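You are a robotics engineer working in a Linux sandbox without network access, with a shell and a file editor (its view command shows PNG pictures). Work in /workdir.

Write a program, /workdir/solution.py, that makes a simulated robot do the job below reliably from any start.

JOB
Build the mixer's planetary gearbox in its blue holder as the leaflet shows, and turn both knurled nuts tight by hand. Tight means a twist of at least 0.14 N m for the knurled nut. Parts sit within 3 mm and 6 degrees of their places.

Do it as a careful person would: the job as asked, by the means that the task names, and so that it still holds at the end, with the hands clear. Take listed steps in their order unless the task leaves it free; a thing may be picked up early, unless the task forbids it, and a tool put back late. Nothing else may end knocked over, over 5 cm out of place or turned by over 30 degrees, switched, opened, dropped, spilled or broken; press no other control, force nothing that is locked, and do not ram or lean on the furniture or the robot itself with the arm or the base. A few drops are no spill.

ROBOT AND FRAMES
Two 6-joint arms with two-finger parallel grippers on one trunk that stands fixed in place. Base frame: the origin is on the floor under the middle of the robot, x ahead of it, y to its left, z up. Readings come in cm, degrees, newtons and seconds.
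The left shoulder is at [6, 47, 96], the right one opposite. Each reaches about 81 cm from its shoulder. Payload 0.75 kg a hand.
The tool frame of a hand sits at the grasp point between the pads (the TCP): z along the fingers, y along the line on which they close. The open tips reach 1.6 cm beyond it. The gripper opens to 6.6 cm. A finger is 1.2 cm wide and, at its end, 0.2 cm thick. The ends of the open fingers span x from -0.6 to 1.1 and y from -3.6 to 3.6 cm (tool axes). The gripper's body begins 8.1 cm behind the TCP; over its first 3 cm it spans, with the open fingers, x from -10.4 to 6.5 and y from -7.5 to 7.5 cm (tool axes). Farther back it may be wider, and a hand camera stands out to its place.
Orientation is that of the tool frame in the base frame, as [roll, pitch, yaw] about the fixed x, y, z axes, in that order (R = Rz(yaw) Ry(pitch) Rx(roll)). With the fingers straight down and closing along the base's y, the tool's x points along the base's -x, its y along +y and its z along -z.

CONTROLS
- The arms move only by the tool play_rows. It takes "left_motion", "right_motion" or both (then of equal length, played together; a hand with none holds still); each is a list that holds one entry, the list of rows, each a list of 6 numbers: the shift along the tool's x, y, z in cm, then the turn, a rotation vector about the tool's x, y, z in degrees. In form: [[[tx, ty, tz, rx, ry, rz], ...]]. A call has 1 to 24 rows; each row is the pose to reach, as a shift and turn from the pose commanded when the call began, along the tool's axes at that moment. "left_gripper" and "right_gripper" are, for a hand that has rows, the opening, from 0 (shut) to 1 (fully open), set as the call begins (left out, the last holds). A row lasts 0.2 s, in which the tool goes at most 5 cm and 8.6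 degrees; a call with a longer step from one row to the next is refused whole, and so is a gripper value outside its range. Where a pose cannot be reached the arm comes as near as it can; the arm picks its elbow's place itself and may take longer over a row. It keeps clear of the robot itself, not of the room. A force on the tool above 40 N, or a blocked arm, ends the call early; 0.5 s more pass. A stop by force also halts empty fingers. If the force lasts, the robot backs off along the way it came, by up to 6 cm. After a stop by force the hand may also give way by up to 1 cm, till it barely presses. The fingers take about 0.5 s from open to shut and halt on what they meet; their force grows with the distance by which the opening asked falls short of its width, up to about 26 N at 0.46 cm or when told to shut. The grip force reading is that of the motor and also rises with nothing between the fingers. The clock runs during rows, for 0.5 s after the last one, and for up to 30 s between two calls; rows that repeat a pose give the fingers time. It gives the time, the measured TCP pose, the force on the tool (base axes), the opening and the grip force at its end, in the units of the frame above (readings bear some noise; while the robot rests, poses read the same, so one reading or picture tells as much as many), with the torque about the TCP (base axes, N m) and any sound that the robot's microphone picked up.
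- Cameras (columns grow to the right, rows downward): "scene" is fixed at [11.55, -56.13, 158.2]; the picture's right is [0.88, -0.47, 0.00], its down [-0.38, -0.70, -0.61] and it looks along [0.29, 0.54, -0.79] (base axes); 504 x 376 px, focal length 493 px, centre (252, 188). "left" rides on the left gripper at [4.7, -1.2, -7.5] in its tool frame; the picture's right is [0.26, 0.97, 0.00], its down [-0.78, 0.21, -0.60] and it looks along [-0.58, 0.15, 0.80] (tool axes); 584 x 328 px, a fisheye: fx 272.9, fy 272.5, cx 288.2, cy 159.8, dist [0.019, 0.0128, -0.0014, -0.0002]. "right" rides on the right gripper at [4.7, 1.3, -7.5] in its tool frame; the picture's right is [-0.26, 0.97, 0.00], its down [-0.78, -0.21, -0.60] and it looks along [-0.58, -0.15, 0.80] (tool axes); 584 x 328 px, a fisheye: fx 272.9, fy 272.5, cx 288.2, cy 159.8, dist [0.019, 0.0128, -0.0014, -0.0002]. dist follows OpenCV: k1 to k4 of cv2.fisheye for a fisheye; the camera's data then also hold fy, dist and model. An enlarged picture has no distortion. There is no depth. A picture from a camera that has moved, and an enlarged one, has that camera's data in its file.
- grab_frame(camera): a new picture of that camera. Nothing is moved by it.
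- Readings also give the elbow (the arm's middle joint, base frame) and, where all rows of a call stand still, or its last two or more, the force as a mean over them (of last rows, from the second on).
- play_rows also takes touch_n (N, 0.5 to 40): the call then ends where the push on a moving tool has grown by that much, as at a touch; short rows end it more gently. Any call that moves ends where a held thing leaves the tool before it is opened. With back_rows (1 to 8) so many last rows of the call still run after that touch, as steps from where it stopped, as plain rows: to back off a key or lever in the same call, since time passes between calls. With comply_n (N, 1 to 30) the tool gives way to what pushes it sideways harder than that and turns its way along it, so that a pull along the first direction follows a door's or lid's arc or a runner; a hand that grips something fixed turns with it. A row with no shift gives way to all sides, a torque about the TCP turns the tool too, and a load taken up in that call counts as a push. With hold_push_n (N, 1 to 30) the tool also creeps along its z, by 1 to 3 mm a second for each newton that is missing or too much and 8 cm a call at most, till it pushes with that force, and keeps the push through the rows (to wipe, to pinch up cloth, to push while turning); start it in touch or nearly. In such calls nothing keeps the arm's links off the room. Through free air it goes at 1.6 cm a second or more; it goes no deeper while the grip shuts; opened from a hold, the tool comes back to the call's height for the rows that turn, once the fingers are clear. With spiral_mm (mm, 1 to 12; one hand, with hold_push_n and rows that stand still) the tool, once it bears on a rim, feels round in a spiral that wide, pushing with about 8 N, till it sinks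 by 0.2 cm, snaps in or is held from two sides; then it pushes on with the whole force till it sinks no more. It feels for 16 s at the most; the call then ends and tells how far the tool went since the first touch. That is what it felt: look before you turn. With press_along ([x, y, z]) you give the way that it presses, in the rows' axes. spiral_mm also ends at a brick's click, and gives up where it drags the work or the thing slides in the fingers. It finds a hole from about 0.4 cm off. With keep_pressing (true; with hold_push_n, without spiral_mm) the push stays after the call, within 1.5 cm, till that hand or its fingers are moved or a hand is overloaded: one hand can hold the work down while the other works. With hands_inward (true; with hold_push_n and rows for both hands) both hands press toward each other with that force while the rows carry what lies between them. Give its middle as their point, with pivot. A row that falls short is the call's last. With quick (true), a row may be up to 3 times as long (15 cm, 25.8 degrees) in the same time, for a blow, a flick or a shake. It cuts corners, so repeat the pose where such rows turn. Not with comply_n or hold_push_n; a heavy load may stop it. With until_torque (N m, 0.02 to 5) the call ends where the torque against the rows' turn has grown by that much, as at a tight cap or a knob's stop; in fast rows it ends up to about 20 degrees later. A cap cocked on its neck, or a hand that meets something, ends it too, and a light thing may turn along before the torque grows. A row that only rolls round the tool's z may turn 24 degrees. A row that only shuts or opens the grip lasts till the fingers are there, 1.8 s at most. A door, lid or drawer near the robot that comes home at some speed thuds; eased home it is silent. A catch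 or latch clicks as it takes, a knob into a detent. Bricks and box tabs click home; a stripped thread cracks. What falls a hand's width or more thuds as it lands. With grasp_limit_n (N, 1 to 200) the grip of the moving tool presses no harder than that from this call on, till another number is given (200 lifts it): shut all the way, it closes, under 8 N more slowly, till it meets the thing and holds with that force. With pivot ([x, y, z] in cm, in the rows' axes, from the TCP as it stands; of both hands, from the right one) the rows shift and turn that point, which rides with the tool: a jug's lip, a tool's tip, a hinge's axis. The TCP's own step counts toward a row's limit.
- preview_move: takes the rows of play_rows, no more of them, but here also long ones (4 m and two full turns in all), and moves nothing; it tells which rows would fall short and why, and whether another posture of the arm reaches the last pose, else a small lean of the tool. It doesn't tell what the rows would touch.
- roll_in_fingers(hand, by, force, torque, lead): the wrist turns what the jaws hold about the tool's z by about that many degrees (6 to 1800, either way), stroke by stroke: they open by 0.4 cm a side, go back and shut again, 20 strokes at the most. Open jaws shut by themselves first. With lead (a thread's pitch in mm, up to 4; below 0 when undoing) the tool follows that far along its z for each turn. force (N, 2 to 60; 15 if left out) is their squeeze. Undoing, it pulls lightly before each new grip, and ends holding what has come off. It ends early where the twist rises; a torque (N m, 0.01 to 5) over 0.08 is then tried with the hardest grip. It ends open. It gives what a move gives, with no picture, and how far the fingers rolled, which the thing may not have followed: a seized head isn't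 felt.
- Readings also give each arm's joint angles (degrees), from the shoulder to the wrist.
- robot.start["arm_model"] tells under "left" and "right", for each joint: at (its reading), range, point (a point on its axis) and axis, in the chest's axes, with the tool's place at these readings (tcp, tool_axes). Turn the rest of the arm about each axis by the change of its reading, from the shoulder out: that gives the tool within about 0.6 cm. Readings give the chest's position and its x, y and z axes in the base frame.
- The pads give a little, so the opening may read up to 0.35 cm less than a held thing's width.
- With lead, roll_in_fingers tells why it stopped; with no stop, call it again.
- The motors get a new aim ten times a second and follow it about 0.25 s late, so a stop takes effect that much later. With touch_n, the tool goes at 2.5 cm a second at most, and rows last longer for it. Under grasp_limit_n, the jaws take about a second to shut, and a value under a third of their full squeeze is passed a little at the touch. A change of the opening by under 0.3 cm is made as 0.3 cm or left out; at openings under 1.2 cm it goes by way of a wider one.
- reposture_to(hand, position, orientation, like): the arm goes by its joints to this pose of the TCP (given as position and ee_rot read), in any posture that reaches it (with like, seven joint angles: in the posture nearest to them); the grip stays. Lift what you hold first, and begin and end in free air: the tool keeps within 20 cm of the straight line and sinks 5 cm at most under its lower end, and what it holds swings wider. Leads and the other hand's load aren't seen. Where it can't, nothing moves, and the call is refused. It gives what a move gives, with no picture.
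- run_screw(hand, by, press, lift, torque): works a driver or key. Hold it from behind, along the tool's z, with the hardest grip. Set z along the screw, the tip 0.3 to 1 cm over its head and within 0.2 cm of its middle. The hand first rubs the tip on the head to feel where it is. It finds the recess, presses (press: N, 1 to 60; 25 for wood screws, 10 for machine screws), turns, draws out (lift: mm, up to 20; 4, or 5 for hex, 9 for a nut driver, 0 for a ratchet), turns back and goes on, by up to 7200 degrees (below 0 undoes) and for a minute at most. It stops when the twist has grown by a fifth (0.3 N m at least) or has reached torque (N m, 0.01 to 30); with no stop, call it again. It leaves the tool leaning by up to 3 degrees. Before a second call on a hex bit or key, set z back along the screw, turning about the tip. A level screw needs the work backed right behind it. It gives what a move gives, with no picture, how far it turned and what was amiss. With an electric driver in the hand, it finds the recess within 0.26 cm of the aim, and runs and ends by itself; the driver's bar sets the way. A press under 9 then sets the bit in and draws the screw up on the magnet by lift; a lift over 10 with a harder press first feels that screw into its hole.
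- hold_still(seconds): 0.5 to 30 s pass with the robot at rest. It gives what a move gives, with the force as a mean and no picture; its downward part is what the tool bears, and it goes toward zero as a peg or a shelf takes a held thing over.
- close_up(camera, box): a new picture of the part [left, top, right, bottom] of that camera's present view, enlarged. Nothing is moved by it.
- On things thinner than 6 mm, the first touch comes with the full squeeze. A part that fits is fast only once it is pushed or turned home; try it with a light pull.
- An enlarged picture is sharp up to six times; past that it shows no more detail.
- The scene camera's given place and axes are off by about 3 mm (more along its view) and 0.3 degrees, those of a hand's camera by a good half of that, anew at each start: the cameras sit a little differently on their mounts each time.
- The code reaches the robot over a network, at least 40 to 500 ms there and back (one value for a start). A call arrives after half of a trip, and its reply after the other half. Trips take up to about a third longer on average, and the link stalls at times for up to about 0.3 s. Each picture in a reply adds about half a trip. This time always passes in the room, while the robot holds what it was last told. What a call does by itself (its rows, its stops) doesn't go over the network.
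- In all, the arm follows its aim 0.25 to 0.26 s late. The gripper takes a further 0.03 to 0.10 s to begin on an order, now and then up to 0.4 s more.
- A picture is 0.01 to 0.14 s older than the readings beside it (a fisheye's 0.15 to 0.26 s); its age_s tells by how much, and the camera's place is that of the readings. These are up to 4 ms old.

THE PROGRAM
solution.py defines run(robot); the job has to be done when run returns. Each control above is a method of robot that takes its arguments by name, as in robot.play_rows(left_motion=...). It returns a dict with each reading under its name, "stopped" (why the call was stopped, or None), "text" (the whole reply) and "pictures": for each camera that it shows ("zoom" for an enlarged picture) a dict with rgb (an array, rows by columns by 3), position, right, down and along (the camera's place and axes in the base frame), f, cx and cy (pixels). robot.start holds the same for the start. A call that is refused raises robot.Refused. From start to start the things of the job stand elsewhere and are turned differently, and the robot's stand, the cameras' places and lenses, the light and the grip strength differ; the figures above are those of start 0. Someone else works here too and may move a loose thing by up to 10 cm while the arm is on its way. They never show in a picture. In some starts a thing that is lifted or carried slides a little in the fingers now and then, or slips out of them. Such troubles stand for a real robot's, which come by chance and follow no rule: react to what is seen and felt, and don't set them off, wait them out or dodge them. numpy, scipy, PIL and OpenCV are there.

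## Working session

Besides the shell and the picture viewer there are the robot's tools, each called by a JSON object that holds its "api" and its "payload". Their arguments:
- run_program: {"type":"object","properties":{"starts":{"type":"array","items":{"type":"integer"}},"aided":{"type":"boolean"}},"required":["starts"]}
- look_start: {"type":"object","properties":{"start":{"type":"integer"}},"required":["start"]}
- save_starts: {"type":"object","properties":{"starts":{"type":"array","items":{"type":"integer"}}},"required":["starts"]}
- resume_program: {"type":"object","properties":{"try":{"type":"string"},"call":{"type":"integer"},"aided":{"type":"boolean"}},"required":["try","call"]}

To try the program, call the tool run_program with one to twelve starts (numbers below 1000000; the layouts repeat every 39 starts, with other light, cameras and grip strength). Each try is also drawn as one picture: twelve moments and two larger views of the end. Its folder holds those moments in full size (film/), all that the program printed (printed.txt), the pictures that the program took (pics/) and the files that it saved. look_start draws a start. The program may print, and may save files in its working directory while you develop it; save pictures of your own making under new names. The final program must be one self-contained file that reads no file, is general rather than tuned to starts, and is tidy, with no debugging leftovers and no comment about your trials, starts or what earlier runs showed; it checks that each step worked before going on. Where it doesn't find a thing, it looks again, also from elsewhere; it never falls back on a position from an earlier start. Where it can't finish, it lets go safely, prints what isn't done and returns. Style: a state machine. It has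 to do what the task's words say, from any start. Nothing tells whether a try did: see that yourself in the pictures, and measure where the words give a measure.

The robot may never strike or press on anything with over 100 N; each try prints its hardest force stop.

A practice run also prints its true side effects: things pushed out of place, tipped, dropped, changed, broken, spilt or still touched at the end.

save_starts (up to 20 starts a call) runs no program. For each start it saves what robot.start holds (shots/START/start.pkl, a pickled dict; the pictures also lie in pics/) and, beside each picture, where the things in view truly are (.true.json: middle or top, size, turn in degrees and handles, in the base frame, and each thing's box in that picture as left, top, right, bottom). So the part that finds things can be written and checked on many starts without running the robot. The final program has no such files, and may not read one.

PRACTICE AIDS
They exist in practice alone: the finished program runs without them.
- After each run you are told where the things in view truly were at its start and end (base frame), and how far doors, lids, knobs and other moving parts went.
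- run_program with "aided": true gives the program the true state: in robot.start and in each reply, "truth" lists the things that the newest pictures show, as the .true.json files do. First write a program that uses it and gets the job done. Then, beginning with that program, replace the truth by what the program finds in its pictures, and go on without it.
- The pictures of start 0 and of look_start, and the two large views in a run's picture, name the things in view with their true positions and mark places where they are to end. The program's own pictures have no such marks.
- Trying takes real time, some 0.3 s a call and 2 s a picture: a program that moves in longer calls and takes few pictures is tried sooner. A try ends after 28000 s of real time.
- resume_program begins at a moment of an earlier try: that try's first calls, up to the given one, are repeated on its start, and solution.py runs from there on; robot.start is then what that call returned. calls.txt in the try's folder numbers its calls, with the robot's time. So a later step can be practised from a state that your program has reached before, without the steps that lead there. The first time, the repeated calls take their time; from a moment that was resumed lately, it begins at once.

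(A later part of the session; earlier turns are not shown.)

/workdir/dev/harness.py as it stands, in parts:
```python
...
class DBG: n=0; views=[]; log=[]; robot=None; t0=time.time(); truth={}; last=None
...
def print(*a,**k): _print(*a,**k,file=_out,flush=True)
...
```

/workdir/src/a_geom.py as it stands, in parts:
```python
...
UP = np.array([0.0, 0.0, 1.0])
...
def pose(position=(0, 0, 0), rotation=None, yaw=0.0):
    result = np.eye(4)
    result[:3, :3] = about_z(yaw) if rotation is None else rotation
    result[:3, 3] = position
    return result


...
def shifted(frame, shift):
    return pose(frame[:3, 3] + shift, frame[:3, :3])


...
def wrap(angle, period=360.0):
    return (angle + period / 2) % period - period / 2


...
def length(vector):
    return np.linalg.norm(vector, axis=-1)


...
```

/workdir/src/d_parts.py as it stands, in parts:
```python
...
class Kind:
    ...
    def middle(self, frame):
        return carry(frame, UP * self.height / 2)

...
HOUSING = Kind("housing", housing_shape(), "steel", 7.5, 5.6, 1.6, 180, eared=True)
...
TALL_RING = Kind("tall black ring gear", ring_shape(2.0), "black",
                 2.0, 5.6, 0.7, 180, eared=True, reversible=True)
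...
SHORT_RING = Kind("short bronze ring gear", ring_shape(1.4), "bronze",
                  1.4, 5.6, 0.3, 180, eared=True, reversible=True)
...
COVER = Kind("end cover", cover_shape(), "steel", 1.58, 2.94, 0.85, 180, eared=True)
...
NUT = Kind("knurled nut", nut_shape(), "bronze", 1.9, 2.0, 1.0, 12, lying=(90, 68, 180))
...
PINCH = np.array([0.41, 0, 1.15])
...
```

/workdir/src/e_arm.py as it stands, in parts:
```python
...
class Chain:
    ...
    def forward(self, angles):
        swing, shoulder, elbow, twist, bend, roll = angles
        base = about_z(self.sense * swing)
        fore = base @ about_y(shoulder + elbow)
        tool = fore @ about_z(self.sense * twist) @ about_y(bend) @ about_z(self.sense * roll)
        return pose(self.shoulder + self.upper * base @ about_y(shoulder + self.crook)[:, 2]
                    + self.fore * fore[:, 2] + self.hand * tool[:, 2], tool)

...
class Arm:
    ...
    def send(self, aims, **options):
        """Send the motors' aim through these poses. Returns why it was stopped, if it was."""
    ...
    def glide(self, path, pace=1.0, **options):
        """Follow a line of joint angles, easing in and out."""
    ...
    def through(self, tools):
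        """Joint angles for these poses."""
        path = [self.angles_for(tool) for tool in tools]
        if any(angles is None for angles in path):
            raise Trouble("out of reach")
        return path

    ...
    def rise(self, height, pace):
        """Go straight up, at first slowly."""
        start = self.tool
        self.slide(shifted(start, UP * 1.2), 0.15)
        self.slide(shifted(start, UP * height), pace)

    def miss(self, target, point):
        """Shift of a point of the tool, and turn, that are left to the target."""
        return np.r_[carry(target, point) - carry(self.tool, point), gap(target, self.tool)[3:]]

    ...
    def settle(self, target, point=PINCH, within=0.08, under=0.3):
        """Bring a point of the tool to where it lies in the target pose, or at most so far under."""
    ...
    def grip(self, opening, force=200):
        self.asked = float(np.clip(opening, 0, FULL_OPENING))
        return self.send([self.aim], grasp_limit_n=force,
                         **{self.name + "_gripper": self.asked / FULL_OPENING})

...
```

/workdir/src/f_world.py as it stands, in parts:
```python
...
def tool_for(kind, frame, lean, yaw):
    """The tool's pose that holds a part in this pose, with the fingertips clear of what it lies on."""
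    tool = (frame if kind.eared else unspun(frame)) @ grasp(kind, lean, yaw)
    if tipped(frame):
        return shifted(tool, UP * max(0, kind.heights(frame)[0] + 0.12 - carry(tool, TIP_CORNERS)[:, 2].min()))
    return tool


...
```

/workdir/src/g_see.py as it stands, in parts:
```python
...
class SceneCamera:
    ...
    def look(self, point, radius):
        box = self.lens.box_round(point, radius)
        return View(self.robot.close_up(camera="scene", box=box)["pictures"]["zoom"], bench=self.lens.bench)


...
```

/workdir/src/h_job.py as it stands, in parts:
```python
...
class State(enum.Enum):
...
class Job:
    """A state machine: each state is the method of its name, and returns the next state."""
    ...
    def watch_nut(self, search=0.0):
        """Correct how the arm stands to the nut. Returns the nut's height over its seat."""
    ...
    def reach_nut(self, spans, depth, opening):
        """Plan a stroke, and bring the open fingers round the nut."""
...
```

```bash
cd /workdir; cat src/d_parts.py; cat /tmp/tw.py; grep -n RES runs/054_start129/notes.txt
```

```text
# ----------------------------------------------------------------------------------------------
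# The holder and the parts. Each frame lies on the axis, at the bottom; ears lie along its y.
# ----------------------------------------------------------------------------------------------


def rectangle(x, y):
    return np.array([[x, y], [-x, y], [-x, -y], [x, -y]])


def holder_shape():
    shape = Shape(0.2).box((-4.2, 4.2), (-5.5, 5.5), (0, 0.6)).outline(rectangle(4.17, 5.46), 0.58)
    shape.outline(rectangle(2.65, 3.1), 3.6).outline(rectangle(2.65, 3.1), 0.6)
    shape.outline(rectangle(0.5, 2.8) - (3.45, 0), 0.65).circle(1.0, 2.36)
    for side in (-1, 1):
        shape.box((side * 1.9, side * 2.65), (-3.1, 3.1), (0, 3.6))
        shape.box((-2.65, 2.65), (side * 2.35, side * 3.1), (0, 3.6))
        shape.line((side * 1.9, -3.1, 3.6), (side * 1.9, 3.1, 3.6))
        shape.line((-1.7, side * 2.35, 3.6), (1.7, side * 2.35, 3.6))
    for corner, bolt in zip(rectangle(2.65, 3.1), rectangle(3.4, 4.7)):
        shape.line((*corner, 0.6), (*corner, 3.6))
        shape.outline(heading(np.arange(6) * 60.0)[:, :2] * 0.425 + bolt, 0.9)
        shape.tube(0.37, 0, 0.9, at=bolt)
    return shape


def add_ears(shape, low, high, holes=True):
    for side, at in zip((-1, 1), STUDS):
        angles = np.arange(-135.0, 136, 15) + 90 * side
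        shape.tube(0.62, low, high, 0.28 * holes, at).barrel(0.62, low, high, at)
        shape.circle(0.62, low, at, angles).circle(0.62, high, at, angles)
        shape.box((-0.35, 0.35), (side * 2.7, side * 3.1), (low, high))
        if holes:
            shape.circle(0.37, high, at)
    return shape


def housing_shape():
    shape = add_ears(Shape().drum(2.8, 1.4, 2.6, 1.62), 1.4, 2.6, holes=False)
    shape.tube(1.7, 0, 1.7, 0.82).circle(1.705, 2.6).circle(1.62, 1.7).circle(0.82, 1.7)
    for at in STUDS:
        shape.pin(0.245, 2.6, 7.52, at)
    return shape


def ring_shape(height):
    return add_ears(Shape().drum(2.8, 0, height, 2.35), 0, height)


def cover_shape():
    shape = add_ears(Shape().drum(2.8, 0, 0.7, 0.55), 0, 0.7).drum(1.47, 0.7, 1.58, 1.12)
    return shape.circle(1.2, 1.58).circle(0.55, 0.88)


def carrier_shape(pins, low, high, top, *shaft):
    """The shaft is given by pieces: radius, lower and upper end."""
    shape = Shape(0.1).drum(2.15, low, high - 0.045).circle(2.105, high)
    for radius, lower, upper in shaft:
        shape.tube(radius, lower - 0.1, upper).barrel(radius, lower, upper).circle(radius + 0.01, lower)
    for at in pin_places(pins):
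        shape.pin(0.29, high, top, at)
    return shape


def pin_places(count):
    return heading(np.arange(count) * 360 / count)[:, :2] * 1.5


def bearing_shape(radius, height, bore, seal):
    shape = Shape(0.08).drum(radius, 0, height - 0.04, bore).circle(bore, height - 0.04)
    for edge in (bore + 0.045, *seal, radius - 0.043):
        shape.circle(edge, height)
    return shape


def planet_shape(height):
    shape = Shape(0.06).tube(0.85, 0, height, 0.3).teeth(18, 0.96, 0.78, height)
    shape.circle(0.38, height).circle(0.31, height - 0.07).barrel(0.97, 0, height)
    return shape.circle(0.97, 0, angles=np.arange(18) * 20.0)


def pinion_shape():
    shape = Shape(0.08).tube(0.55, 0, 1.0).teeth(12, 0.68, 0.48, 1.0).barrel(0.66, 0, 1.0)
    return shape.circle(0.66, 0, angles=np.arange(12) * 30.0).pin(0.39, 1.0, 3.8)


def nut_shape():
    ridges = np.arange(30) * 12.0
    shape = Shape(0.05).tube(0.89, 1.8, 1.9, 0.33).tube(0.94, 1.0, 1.81, 0.27).barrel(1.015, 1.0, 1.82)
    for (radius, half, z), way in itertools.product(((0.922, 0.034, 1.9), (0.977, 0.047, 1.83)), (-1, 1)):
        out, side = heading(ridges), heading(ridges + 90) * way
        shape.add(out * radius + side * half + UP * z, unit(out - 1.1 * side))
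    shape.circle(1.015, 1.0, angles=ridges).circle(0.325, 1.9).circle(0.279, 1.84)
    return shape.tube(0.6, 0, 1.0).barrel(0.6, 0, 1.0).circle(0.6, 0)


def block_shape():
    corners = rectangle(2.28, 9.6)
    shape = Shape(0.25).box((-2.28, 2.28), (-9.6, 9.6), (0, 2.72)).outline(corners, 0).outline(corners, 2.72)
    return shape.circle(0.95, 2.72, (0, -6.5)).circle(0.95, 2.72, (0, 6.5))


@dataclass(eq=False)
class Kind:
    name: str
    shape: Shape
    colour: str
    height: float
    width: float  # between the fingers
    grip: float  # how low the fingertips come, above its bottom
    period: float  # the turn after which it looks the same, 0 for any
    eared: bool = False
    reversible: bool = False
    lying: tuple = ()  # the tilts at which it rests when it has tipped over, the usual one first

    @property
    def size(self):
        return 8.1 if self.eared else max(self.height, self.width)

    @property
    def phases(self):
        """Turns to try, so that one of them lays its teeth about right."""
        return np.arange(3) * self.period / 3 if 0 < self.period <= 30 else [0]

    def least_match(self, frame):
        """Chance lays many edges of a small part, and few of a large one."""
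        if tipped(frame):
            return 0.55 if self.size < 4 else 0.5
        return 0.58 if self.width < 2 else 0.5

    def middle(self, frame):
        return carry(frame, UP * self.height / 2)

    def heights(self, frame):
        """How high its lowest and its highest point lie."""
        return np.sort(carry(frame, self.shape.skin)[:, 2])[[0, -1]]


STUDS = np.array([[0, -3.42], [0, 3.42]])
HOLDER = holder_shape()
HOUSING = Kind("housing", housing_shape(), "steel", 7.5, 5.6, 1.6, 180, eared=True)
LARGE_BEARING = Kind("large bearing", bearing_shape(1.6, 0.9, 0.753, (0.957, 1.425)), "red",
                     0.9, 3.2, 0.45, 0, reversible=True)
OUTPUT_CARRIER = Kind("output carrier", carrier_shape(4, 4.31, 4.85, 6.0, (0.67, 0.1, 1.5), (0.725, 1.52, 4.31)),
                      "steel", 6.0, 4.3, 4.0, 90, lying=(71, 88, 125, 180))
STEEL_PLANET = Kind("steel planet", planet_shape(1.2), "steel",
                    1.2, 1.8, 0.55, 20, reversible=True, lying=(90,))
TALL_RING = Kind("tall black ring gear", ring_shape(2.0), "black",
                 2.0, 5.6, 0.7, 180, eared=True, reversible=True)
BLACK_CARRIER = Kind("black planet carrier", carrier_shape(3, 1.36, 1.77, 2.6, (0.65, 0.1, 1.36)), "black",
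                     2.6, 4.3, 1.25, 120, lying=(42, 180))
BRONZE_PLANET = Kind("bronze planet", planet_shape(0.9), "bronze",
                     0.9, 1.8, 0.3, 20, reversible=True, lying=(90,))
SHORT_RING = Kind("short bronze ring gear", ring_shape(1.4), "bronze",
                  1.4, 5.6, 0.3, 180, eared=True, reversible=True)
PINION = Kind("motor pinion", pinion_shape(), "steel", 3.8, 0.78, 2.8, 30, lying=(95,))
COVER = Kind("end cover", cover_shape(), "steel", 1.58, 2.94, 0.85, 180, eared=True)
SMALL_BEARING = Kind("small bearing", bearing_shape(1.1, 0.7, 0.4, (0.58, 0.985)), "red",
                     0.7, 2.2, 0.2, 0, reversible=True)
NUT = Kind("knurled nut", nut_shape(), "bronze", 1.9, 2.0, 1.0, 12, lying=(90, 68, 180))
BLOCK = Kind("wooden block", block_shape(), "bronze", 2.72, 19.2, 0, 180)
PARTS = [HOUSING, LARGE_BEARING, OUTPUT_CARRIER, STEEL_PLANET, TALL_RING, BLACK_CARRIER,
         BRONZE_PLANET, SHORT_RING, PINION, COVER, SMALL_BEARING, NUT]


# ----------------------------------------------------------------------------------------------
# The gripper, in the tool's frame.
# ----------------------------------------------------------------------------------------------

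FULL_OPENING = 6.6
PINCH = np.array([0.41, 0, 1.15])
FINGER = [(1.6, -0.09, 0.91, 0, 0.18), (-1, -1.04, 1.42, 0.26, 1.35),
          (-4.5, -2.8, 2.0, 0.48, 2.9), (-8.1, -3.2, 2.9, 0.6, 3.6)]


@functools.lru_cache(maxsize=None)
def fingers(opening):
    """Both fingers, from their sections: height, least and most x, inner and outer y."""
    shape = Shape(0.08)
    for side in (-1, 1):
        sections = [np.array([(x, side * (opening / 2 + y), z) for x, y in
                              ((back, inner), (front, inner), (front, outer), (back, outer))])
                    for z, back, front, inner, outer in FINGER]
        for lower, upper in itertools.pairwise(sections):
            shape.hull(np.vstack([lower, upper]))
        tip, above = sections[:2]
        shape.line(tip[0], tip[1]).line(tip[1], tip[2]).line(tip[0], above[0]).line(tip[2], above[2])
    return shape


def palm_shape():
    shape = Shape().box((-3.6, 3.6), (-7.5, 7.5), (-12, -8.1)).box((2, 6.7), (-3.6, 3.6), (-12, -6.9))
    shape.hull([(x, y, z) for y in (-2.4, 2.4)
                for x, z in ((-3, -8.1), (-10.5, -9.4), (-12, -12), (-9, -15), (-3, -15))])
    return shape.box((-4, 4), (-4, 4), (-24, -12))


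PALM = palm_shape()
TIP_CORNERS = np.array([(x, 0, FINGER[0][0]) for x in FINGER[0][1:3]])
HAND_CORNERS = np.vstack([PINCH, *PALM.corners])
import pickle,glob,re,sys,numpy as np
from scipy.spatial.transform import Rotation as R
np.set_printoptions(precision=2,suppress=True,linewidth=250)
S=[]
for d in sorted(glob.glob('runs/047*')+glob.glob('runs/048*')+glob.glob('runs/051*')):
    N=open(d+'/notes.txt').read().split('\n')
    if not any(': tight' in l for l in N): continue
    L=pickle.load(open(d+'/log.pkl','rb')); C={l['n']:l for l in L if 'name' in l}; D={l['drive']:l for l in L if 'drive' in l}
    cur=None
    for l in N:
        m=re.match(r'(\d+): strokes (\w+) (\S+) (\S+) (\S+)',l)
        if m: cur=dict(d=d[5:],arm=m.group(2),lean=int(m.group(3)),first=int(m.group(4)),rows=[],n0=int(m.group(1)))
        m=re.match(r'(\d+): stroke (\d+) (\d+)',l)
        if m:
            n=int(m.group(1)); r=C[n]['r']; a=cur['arm']; z=R.from_euler('xyz',r[a+'_ee_rot'],degrees=True).as_matrix()
            T=np.array(r[a+'_wrist_torque']); cur['rows'].append((n,int(m.group(3)),-T@z[:,2],T[2],D[n]['lead'][5],r[a+'_finger_force'],r[a+'_opening'],*(z.T@r[a+'_wrist_force'])))
        if ': tight' in l: cur['rows']=np.array(cur['rows']); S.append(cur)
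pickle.dump(S,open('/tmp/tw.pkl','wb'))
A=np.vstack([s['rows']*[1,1,1,1,1 if s['arm']=='left' else 1,1,1,1,1,1] for s in S]); print(np.polyfit(A[:,4],A[:,2],1),np.corrcoef(A[:,4],A[:,2])[0,1],np.corrcoef(A[:,4],A[:,3])[0,1])
for s in S:
    r=s['rows']; i=r[:,1]==0
    print(s['d'],s['arm'][0],s['lean'],'F%.1f'%r[~i,5].mean(),'idle %.2f %.2f'%(r[i,2].mean(),r[i,4].mean()),(100*(r[~i,2]-r[i,2].mean())).round().astype(int)[2:20].tolist())
89:RES plain trouble the arm is far from its place
93:RES force 5 right -5 280 F 5.3 op 1.91 from nan -0.02/-0.03@nan -0.04/-0.04@nan -0.01/-0.02@nan -0.04/-0.05@nan -0.05/-0.05@nan
97:RES force 10 right -5 280 F 7.6 op 1.91 from nan 0.04/0.05@nan 0.03/0.03@nan 0.06/0.06@nan 0.07/0.07@nan 0.06/0.06@nan
101:RES force 15 right -5 280 F 12.7 op 1.91 from nan 0.10/0.09@nan 0.12/0.11@nan 0.12/0.11@nan 0.11/0.10@nan 0.12/0.11@nan
105:RES plain right -5 280 F 33.1 op 1.85 from nan 0.12/0.12@nan 0.13/0.13@nan 0.11/0.12@nan 0.10/0.10@nan 0.06/0.06@nan 0.10/0.10@nan
109:RES dx -0.4 right -5 280 F 32.3 op 1.82 from nan 0.15/0.15 0.15/0.15 0.07/0.06 0.21/0.22@nan 0.23/0.22 0.20/0.20@nan
113:RES dx 0.4 right -5 280 F 33.2 op 1.85 from nan 0.15/0.15 0.15/0.16 0.04/0.05 0.09/0.09@nan 0.14/0.15 0.09/0.09@nan
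117:RES depth 0.10 right -5 280 F 32.9 op 1.85 from nan 0.17/0.17 0.16/0.16 0.18/0.18 0.13/0.13@nan 0.13/0.13 0.18/0.18@nan
121:RES depth 0.70 right -5 280 F 32.9 op 1.85 from nan 0.06/0.06 0.13/0.12 0.15/0.15 0.12/0.13@nan 0.14/0.14 0.11/0.11@nan
125:RES slow right -5 280 F 33.0 op 1.85 from nan 0.16/0.18 0.20/0.20 0.17/0.17 0.18/0.20@nan 0.16/0.18 0.11/0.13@nan
129:RES err (0.2, 0) right -5 280 F 33.0 op 1.85 from nan 0.11/0.13 0.14/0.14 0.12/0.14 0.14/0.14@nan 0.16/0.16 0.19/0.19@nan
133:RES err (-0.2, 0) right -5 280 F 32.8 op 1.85 from nan 0.12/0.13 0.17/0.17 0.16/0.16 0.17/0.17@nan 0.17/0.17 0.13/0.13@nan
137:RES err (0, 0.2) right -5 280 F 32.7 op 1.85 from nan 0.12/0.12 0.16/0.17 0.18/0.17 0.13/0.13@nan 0.11/0.10 0.12/0.13@nan
141:RES err (0, -0.2) right -5 280 F 32.8 op 1.85 from nan 0.12/0.13 0.17/0.17 0.21/0.21 0.15/0.15@nan 0.16/0.16 0.15/0.15@nan
145:RES lean right -25 280 F 33.1 op 1.85 from nan 0.07/0.10 0.09/0.09 0.07/0.08 0.08/0.12@nan 0.08/0.12 0.02/0.06@nan
150:RES lean trouble out of reach
151:RES lean trouble out of reach
155:RES plain right -5 280 F 33.1 op 1.85 from nan 0.14/0.14 0.15/0.15 0.09/0.09 0.11/0.11@nan 0.12/0.11 0.15/0.15@nan
```

```bash
cd /workdir; ls runs | tail -60 | tr '\n' ' '; ls dev; grep -h "RES\|truth" runs/038*/notes.txt | cut -c1-200 | tail -70
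```

```text
034_start1 035_start1 036_start1 037_start1 038_start1 039_start1 040_start0 040_start14 040_start19 040_start2 040_start3 040_start5 040_start7 040_start8 041_start19 042_start39 042_start41 042_start43 042_start46 042_start47 042_start54 042_start56 042_start58 046_start117 046_start134 046_start136 046_start172 046_start78 046_start84 046_start93 046_start94 047_start172 047_start84 047_start87 047_start88 047_start89 047_start90 047_start91 047_start96 048_start117 048_start172 048_start46 048_start84 048_start87 048_start92 048_start93 048_start95 049_start92 050_start95 051_start118 051_start119 051_start120 051_start121 051_start122 051_start127 051_start129 051_start46 052_start127 053_start46 054_start129 base.py
e1.py
e2.py
e3.py
e4.py
e5.py
ed.py
harness.py
lib.py
n0.py
n1.py
n2.py
n3.py
n4.py
n5.py
n6.py
n7.py
off.py
plot.py
t1.py
t2.py
t3.py
t4.py
t5.py
    0 truth [45.2, -1.1, 84.7] [83.7, 85.6] yaw -143.0 tilt 0
    0 truth [45.2, -1.1, 84.7] [83.7, 85.6] yaw -143.0 tilt 0
    240 truth [45.1, -1.1, 84.6] [83.7, 85.6] yaw -25.0 tilt 0
    840 truth [45.2, -1.0, 84.5] [83.5, 85.4] yaw 97.0 tilt 0
    1440 truth [45.2, -1.1, 84.4] [83.4, 85.3] yaw -140.0 tilt 0
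    2040 truth [45.2, -1.1, 84.2] [83.3, 85.2] yaw -20.0 tilt 0
    2040 truth [45.2, -1.1, 84.2] [83.3, 85.2] yaw -20.0 tilt 0
    2040 truth [45.2, -1.1, 84.2] [83.3, 85.2] yaw -20.0 tilt 0
    2040 truth [45.2, -1.1, 84.2] [83.3, 85.2] yaw -20.0 tilt 0
    2280 truth [45.2, -1.1, 84.2] [83.2, 85.1] yaw 168.0 tilt 0
    2520 truth [45.2, -1.1, 84.2] [83.2, 85.1] yaw 163.0 tilt 0
    2760 truth [45.2, -1.1, 84.2] [83.2, 85.1] yaw 160.0 tilt 0
    2880 truth [45.2, -1.1, 84.2] [83.2, 85.1] yaw 158.0 tilt 0
    0 truth [45.1, -7.9, 84.7] [83.7, 85.6] yaw 180.0 tilt 0
    0 truth [45.1, -7.9, 84.7] [83.7, 85.6] yaw 180.0 tilt 0
    240 truth [45.0, -8.0, 84.6] [83.7, 85.6] yaw -58.0 tilt 0
    840 truth [45.1, -7.9, 84.5] [83.5, 85.4] yaw 63.0 tilt 0
    1440 truth [45.1, -8.0, 84.4] [83.4, 85.3] yaw -173.0 tilt 0
    2040 truth [45.1, -7.9, 84.2] [83.3, 85.2] yaw -49.0 tilt 0
    2040 truth [45.1, -7.9, 84.2] [83.3, 85.2] yaw -49.0 tilt 0
    2040 truth [45.1, -7.9, 84.2] [83.3, 85.2] yaw -49.0 tilt 0
    2040 truth [45.1, -7.9, 84.2] [83.3, 85.2] yaw -49.0 tilt 0
    2280 truth [45.0, -7.9, 84.2] [83.2, 85.1] yaw 152.0 tilt 0
    2400 truth [45.0, -7.9, 84.2] [83.2, 85.1] yaw 149.0 tilt 0
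```

```bash
cd /workdir; python3 /tmp/tw.py | cut -c1-200; for f in n1 n2 n3 n4 n5 n6; do echo "## $f"; head -c 1500 dev/$f.py; done
```

```text
[-0.01  0.08] -0.07645694217813447 -0.1530089118809552
047_start88 r -20 F32.7 idle -0.02 0.09 [10, 10, 12, 12, 16, 15]
047_start88 l 30 F33.0 idle 0.01 -0.44 [3, 5, 4, 4, 3, 2, 7]
047_start89 r -15 F31.0 idle -0.02 0.24 [10, 17, 13, 12, 12, 13]
047_start89 l -15 F31.0 idle 0.01 -0.18 [3, 18, 16, 18, 15]
047_start90 r -5 F33.0 idle 0.01 0.32 [5, 7, 7, 17, 17, 26, 28, 26, 26, 32]
047_start90 l -5 F32.9 idle 0.00 -0.40 [3, 7, 13, 25, 19, 17, 21, 23]
047_start91 l -25 F33.0 idle -0.01 -0.19 [7, 16, 10, 13, 10, 11, 13]
047_start91 r -25 F33.1 idle -0.03 0.32 [12, 10, 26, 23, 22]
047_start96 l -20 F32.9 idle -0.00 -0.56 [4, 11, 13, 10, 17, 10, 10]
047_start96 l -5 F33.0 idle 0.01 -0.35 [-3, 6, 17, 20, 23, 25, 20]
048_start117 r -15 F33.1 idle 0.00 0.17 [4, 9, 19, 18, 20, 18, 14]
048_start117 r -30 F32.9 idle -0.02 0.22 [8, 5, 19, 17, 18, 15, 19]
048_start172 l -10 F29.2 idle 0.01 -0.24 [-3, 0, 11, 10, 7, 6, 8]
048_start172 l 0 F29.0 idle -0.01 -0.22 [8, 10, 16, 21, 18, 20, 19, 20]
048_start84 r -10 F25.0 idle 0.00 0.28 [7, 15, 12, 17, 20, 16, 17]
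048_start84 r 0 F25.1 idle 0.02 0.27 [2, 6, 12, 12, 17, 14, 12, 13, 11, 9, 10, 6, 11, 9, 8, 7, 9, 6]
048_start87 r -5 F30.9 idle 0.01 0.14 [-7, 4, 13, 16, 12, 12, 12, 10, 8, 7, 6, 7, 6, 7, 3, 5, 2, 5]
048_start87 l -5 F31.2 idle -0.00 -0.22 [-1, 7, 10, 18, 13, 17, 14, 19, 20]
048_start93 l -15 F32.9 idle 0.00 -0.64 [2, 10, 19, 25, 22]
048_start93 l -10 F33.1 idle 0.01 -0.55 [1, 2, 14, 18, 21, 15, 21, 21, 22]
051_start118 r 15 F31.0 idle 0.00 0.14 [-2, 3, 8, 16, 10, 14, 20, 13]
051_start118 r 0 F31.1 idle -0.01 -0.02 [2, 13, 21, 18, 23, 27]
051_start119 l -5 F27.0 idle 0.01 0.01 [1, 3, 3, 19, 11, 12, 16, 15, 13, 15]
051_start119 r -10 F26.9 idle 0.00 0.19 [-4, 10, 13, 11, 19, 19, 17, 15]
051_start120 l -10 F33.2 idle 0.01 -0.55 [2, -3, -3, 0, 0, 0, 4, 13, 19, 20, 14, 16, 12, 13]
051_start120 l 0 F33.0 idle -0.00 -0.42 [5, 7, 12, 25, 16, 20, 17, 11]
051_start121 l -10 F32.0 idle 0.01 -0.56 [-4, 1, 10, 17, 25, 22, 28, 19, 20]
051_start121 l 0 F32.0 idle -0.03 -0.50 [6, 13, 21, 30, 30]
051_start122 r -5 F26.0 idle 0.01 0.08 [-1, -1, 6, 11, 8, 9, 6, 10, 9, 6, 9, 3, 0, 7, 3, 6, 5, 8]
051_start122 l -5 F26.0 idle -0.01 -0.01 [5, 10, 14, 12, 9, 8, 8, 8, 9, 14, 9, 11, 14, 14, 11, 14, 16, 15]
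051_start129 r -10 F33.0 idle -0.02 0.38 [5, 6, 9, 13, 13, 16, 15, 11, 13, 12, 10, 7, 8, 11, 8, 8, 12, 7]
051_start129 l -5 F32.9 idle -0.01 -0.42 [6, 9, 19, 27, 24, 19, 25]
051_start46 r -15 F21.2 idle -0.01 0.16 [8, 13, 14, 18, 16, 10, 7]
051_start46 l -15 F21.0 idle -0.00 -0.58 [8, 13, 9, 10, 10, 12, 15, 12, 11, 12, 14, 14, 13, 15, 14, 18]
## n1
def nut_truth(job,tag):
    for x in DBG.last or []:
        if x['name']=='knurled nut' and x['centre'][2]>78: print('   ',tag,'truth',x['centre'],x['foot_top_z'],'yaw',x['yaw'],'tilt',x['tilt'],{k:v for k,v in x.items() if k not in('name','centre','foot_top_z','yaw','tilt','box','size')})
def arc(costs,lean):
    best=[]
    for y0 in range(0,360,10):
        run=list(itertools.takewhile(lambda y:(lean,y%360) in costs,range(y0,y0-200,-10)))
        if len(run)>len(best): best=run
    return best
def run(robot):
    DBG.robot=robot=Proxy(robot); job=restore()
    try:
        world=job.world; step=job.step; seat=job.seat(step); best=None
        for arm in job.arms:
            arm.correction=np.eye(4)
            costs=stances(world,arm,NUT,seat,3.0,2,None)
            for thing in [t for t in world.things if t.kind is NUT]:
                picks=stances(world,arm,NUT,thing.frame,3.6,5,thing)
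                for lean in (-30,):
                    a=arc(costs,lean); p=[(c,y) for (l,y),c in picks.items() if l==lean]
                    if p and a and (best is None or len(a)>len(best[0])): best=(a,Plan(arm,thing,shifted(seat,UP*.6),lean,min(p)[1],a[1],0,step))
        yaws,job.plan=best; plan=job.plan; arm=plan.arm; yaws=yaws[1:-1]; note('arc',yaws)
        job.pick()
        target=lambda h: job.carrying_to(job.seat(step),h)
        def watch(search=0.):
            job.check_grip(job.sight_gearbox(seat[:3,3]+UP*.8,search)); miss=arm.miss(target(0),job.grip[:3,3]); note('see## n2

def run(robot):
    DBG.robot=robot=Proxy(robot); job=restore()
    try:
        world=job.world; step=job.step; seat=job.seat(step); best=None; nut=job.plan.thing
        job.let_go(shifted(seat,UP*.62)); nut.fitted=True; job.built.append(nut)
        for arm in job.arms:
            arm.correction=np.eye(4)
            costs=stances(world,arm,NUT,seat,3.2,3,nut)
            for lean in (-35,-30,-25,25,30,35):
                a=arc(costs,lean)[:14]; note(arm.name,lean,len(a))
                if best is None or len(a)>len(best[0]): best=(a,arm,lean)
        yaws,arm,lean=best; first,last=yaws[0]-5,yaws[-1]+5; note(arm.name,lean,first,last)
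        nut.frame=pose(nut.frame[:3,3],yaw=yaw_of(seat)); base=yaw_of(seat)
        tool=lambda yaw,h=0.: shifted(pose(nut.frame[:3,3],yaw=base)@grasp(NUT,lean,yaw),UP*(h+.1))
        job.go(arm,tool(first,3)); job.sight_gearbox(seat[:3,3]+UP,1.)
        arm.grip(3.4); arm.slide(tool(first,.5),.3)
        def sweep(a,b,pace,**k): arm.glide([arm.angles_for(tool(y)) for y in np.linspace(a,b,16)[1:]],pace,**k)
        def measure():
            view=arm.look(nut.middle,2.6); others=[(*b,.02) for b in world.bodies(nut)]
            m,f=fit_part(view,NUT,nut.frame,standing_spread(NUT,.15,.3),others,.3); note('nut',m,f[:3,3]-seat[:3,3]); arm.look(nut.middle+UP*.9,1); nut_truth(job,'')
        for k in range(34):
            if k%4==0:
                job.sight_gearbox(seat[:3,3]+UP); measure()
            n=DBG.n; m0=arm.miss(tool(first),PINCH);## n3
def run(robot):
    DBG.robot=robot=Proxy(robot); job=restore()
    try:
        world=job.world; seat=job.seat(STEPS[16]); nut=job.built[-1]; arm=job.arm; lean,first,last=30,185,65; base=yaw_of(seat)
        tool=lambda yaw,h=0.: shifted(pose(seat[:3,3],yaw=base)@grasp(NUT,lean,yaw),UP*(h+.15))
        def sweep(a,b,pace,h=0,**k):
            try: arm.glide([arm.angles_for(tool(y,h)) for y in np.linspace(a,b,16)[1:]],pace,**k)
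            except Trouble as t: return str(t)
        def now(): return a0+wrap(yaw_of(arm.tool@inverse(tool(0)))-a0)
        a0=125
        def truth():
            arm.look(nut.middle+UP*.9,1); nut_truth(job,''); 
            for x in DBG.last:
                if x['name']=='gearbox end cover': print('      cover',x['centre'],x['yaw'],x['tilt'])
        job.sight_gearbox(seat[:3,3]+UP); stops=0
        for k in range(9):
            arm.approach(arm.miss(tool(first),PINCH),PINCH)
            arm.grip(0); t0=arm.torque[2]; m1=arm.miss(tool(first),PINCH)
            s=sweep(first,last,1.,until_torque=.08); y=now(); note('stroke',k,m1[:3],arm.opening,'at',y,arm.miss(tool(y),PINCH)[:3],'T',t0,arm.torque[2],s)
            truth(); arm.grip(3.3); sweep(y,first,1.)
            stops+=s is not None and y>first-40
            if stops>1: break
        checkpoint(job)
        sweep(first,140,1.); job.sight_gearbox(seat[:3,3]+UP); note('heading',base+140)
        for limit in (.15,.2,.3,5):
            arm.settle(tool(140),within=.2,under=.2); arm.grip(0); t0=## n4
def run(robot):
    DBG.robot=robot=Proxy(robot); job=restore()
    try:
        world=job.world; arm=job.arm; arm.slide(shifted(arm.tool,UP*5),.3)
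        step=job.step; seat=job.seat(step); arm=job.arms[1]; arm.correction=np.eye(4)
        thing=[t for t in world.things if t.kind is NUT and not t.fitted][0]
        job.plan=plan_transfer(world,[arm],thing,shifted(seat,UP*.6),3); job.plan.step=step
        job.pick()
        target=lambda h: job.carrying_to(job.seat(step),h)
        def truth():
            arm.look(seat[:3,3]+UP*2,1); nut_truth(job,''); 
            for x in DBG.last:
                if x['name']=='gearbox end cover': print('      cover',x['centre'],x['yaw'],x['tilt'])
        def watch(search=0.):
            job.check_grip(job.sight_gearbox(seat[:3,3]+UP*.8,search)); miss=arm.miss(target(0),job.grip[:3,3]); note('seen',miss)
        arm.correction=np.eye(4); job.go(arm,target(2.6),1.4); watch(1.)
        arm.settle(target(1.4),job.grip[:3,3],.12); watch()
        job.lower(target,step); watch(); truth()
        job.let_go(shifted(seat,UP*.62)); thing.fitted=True; job.built.append(thing); truth()
        tool=lambda h: pose(seat[:3,3]+UP*(h+1.6),about_z(0)@DOWN)
        job.go(arm,tool(4)); job.sight_gearbox(seat[:3,3]+UP,1.); arm.grip(3.2); arm.slide(tool(1.9),.3); job.sight_gearbox(seat[:3,3]+UP)
        arm.settle(tool(1.45),np.array([0,0,1.]),.1,.1); truth(); checkpoint(job)
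        for k in range(4):
            r=robot.roll_in_fingers(hand='right',by## n5
def run(robot):
    DBG.robot=robot=Proxy(robot); job=restore()
    try:
        world=job.world; seat=job.seat(STEPS[16]); nut=job.built[-1]; arm=job.arm; lean,first,last=30,185,65; base=yaw_of(seat)
        tool=lambda yaw,h=0.,dx=0.: shifted(pose(seat[:3,3],yaw=base)@grasp(NUT,lean,yaw),UP*(h+.15))@pose((dx,0,0))
        def sweep(a,b,pace,h=0,dx=0,**k):
            try: arm.glide([arm.angles_for(tool(y,h,dx)) for y in np.linspace(a,b,16)[1:]],pace,**k)
            except Trouble as t: return 'STOP'
        def now(): return 125+wrap(yaw_of(arm.tool@inverse(tool(0)))-125)
        def truth(): arm.look(nut.middle+UP*.9,1); nut_truth(job,'')
        job.sight_gearbox(seat[:3,3]+UP)
        for k in range(3):
            arm.approach(arm.miss(tool(first),PINCH),PINCH)
            arm.grip(0); sweep(first,last,1.)
            arm.grip(3.3); sweep(last,first if k<2 else 112,1.)
        truth(); job.sight_gearbox(seat[:3,3]+UP); checkpoint(job)
        for h,dx,opening in ((0,0,3.3),(0,0,0),(-.45,-.1,0),(-.85,-.35,0),(-.85,-.35,3.3)):
            arm.settle(tool(112,h,dx),within=.12,under=.15); arm.grip(opening); out=[]; o=arm.opening
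            if opening==0: arm.look(nut.middle,2.2).marks.append(np.zeros((1,2)))
            for y in range(112,68,-6):
                arm.follow([arm.angles_for(tool(y-d,h,dx)) for d in (3,6)]); out.append((arm.torque@arm.tool[:3,2],arm.torque[2],arm.miss(tool(y-6,h,dx),PINCH)[2]))
            for c in np.array(out).T: note(h,opening,o,c,c[2:].m## n6
def run(robot):
    DBG.robot=robot=Proxy(robot); job=restore()
    global plan_stroke
    nut=job.built.pop(); nut.fitted=False; job.turned=2880; job.plan=Plan(job.arms[1],nut,nut.frame,0,0,0)
    _tool=Stroke.tool; Stroke.off=0
    Stroke.tool=lambda s,*a,**k:_tool(s,*a,**k)@pose((s.off,0,0))
    try:
      for lean,depth,off,a in COMBOS:
        arm=job.arms[a]
        costs=stances(job.world,arm,nut,shifted(job.seat,-UP*depth),2.8,3,[lean])
        c,first=min(((max(costs.get((lean,y%360),np.inf) for y in range(f-40,f+1,10)),f) for _,f in costs),default=(np.inf,0))
        if c==np.inf: print('none',lean,depth); continue
        st=Stroke(arm,lean,first,40,depth,2.8,c); st.off=off
        plan_stroke=lambda *a:st
        try:
            job.reach_nut([40],depth,2.8); out=[]
            for force in (0,0,200,200,200,200):
                job.turn_nut(force)
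                l=[l for l in DBG.log if l.get('name')=='play_rows'][-3 if force else -2]; r=l['r']; n=arm.name
                Rm=Rotation.from_euler('xyz',r[n+'_ee_rot'],degrees=True).as_matrix()
                out.append('%.2f/%.2f(%.2f)'%(r[n+'_wrist_torque'][2],-(Rm.T@r[n+'_wrist_torque'])[2]/math.cos(lean*RAD),r[n+'_opening']))
            print('RESULT',n,lean,depth,off,first,*out)
        except Trouble as t: print('RESULT',lean,depth,off,t); arm.grip(2.8)
        arm.rise(3.5,.5)
    except Exception: traceback.print_exc()
    finally: dump(job)
COMBOS=[(l,d,0,1) for d in (0,.45,.8) for l in (-25,-10,0,10,25)
```

```bash
cd /workdir; cat > dev/n8.py <<'E'
# true turn of the nuts against grip and stroke; the inner parts are left out so that the truth lists the nuts
STEPS=[s for s in STEPS if s.kind in (HOUSING,TALL_RING,SHORT_RING,COVER,NUT)]
class X: yaw=None; total=0
def true_yaw(job,expect=0):
    arm=job.arm; mid=NUT.middle(job.rest)
    v=arm.look(mid+UP*.9,1.3)
    xs=[x for x in DBG.last or [] if x['name']=='knurled nut' and length(np.array(x['centre'][:2])-mid[:2])<1.5]
    if xs:
        y=xs[0]['yaw']
        if X.yaw is not None: X.total+=expect+wrap(X.yaw-y-expect)
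        X.yaw=y; return X.total
    return float('nan')
def session(job,label,depth=.45,dx=0,err=(0,0),force=200,pace=1.,n=6,stop=0,each=True):
    arm,st=job.arm,job.stroke; lean,first,span=st.lean,st.first,30
    def tool(share):
        return shifted(tool_for(NUT,job.rest,lean,first-share*span)@pose((dx,0,0)),UP*(-depth)+np.r_[err,0])
    def play(a,b,p=1.): arm.glide(arm.through(tool(s) for s in np.linspace(a,b,16)[1:]),p)
    def roll(): return -arm.torque@arm.chain.forward(arm.angles)[:3,2]
    out=[]; F=0
    try:
        for k in range(n):
            arm.settle(tool(0),within=.15,under=.2)
            if force: arm.grip(0,force)
            play(0,1,pace); F=[l for l in DBG.log[-4:] if 'r' in l][-1]['r'][arm.name+'_finger_force']
            s='%.2f'%roll(); before=X.total; DBG.log.append(dict(mark=label,at=DBG.n,miss=arm.miss(tool(1),PINCH),tool=arm.tool))
            if force: arm.grip(2.8)
            play(1,0)
            if force and (each or k==n-1):
                s+='@%.0f'%true_yaw(job,10); DBG.log.append(dict(total=X.total))
            out.append(s)
            if stop and X.total-before<stop: break
    except Trouble as t:
        out.append(str(t)); arm.send([arm.aim]); arm.grip(2.8)
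    print('RES',label,arm.name,lean,first,'F',F,*out)
def _tight(job):
    X.yaw=None; X.total=0
    job.reach_nut([30],.45,2.8); true_yaw(job); print('RES nut',len(job.built),X.yaw,job.turned)
    session(job,'idle',force=0,n=2)
    session(job,'f6',force=6,n=12,stop=6)
    session(job,'f15',force=15,n=4,stop=6)
    job.watch_nut()
    session(job,'plain',n=7)
    job.watch_nut()
    session(job,'slow',pace=.3,n=3)
    session(job,'dx-.4',dx=-.4,n=3,each=False)
    session(job,'depth.1',depth=.1,n=3,each=False)
    session(job,'idle',force=0,n=1)
    job.arm.rise(3.5,.3)
    return State.NEXT_STEP
Job.tighten=_tight
E
./mk harness n0 t1 n8
```

```text
(no output)
```

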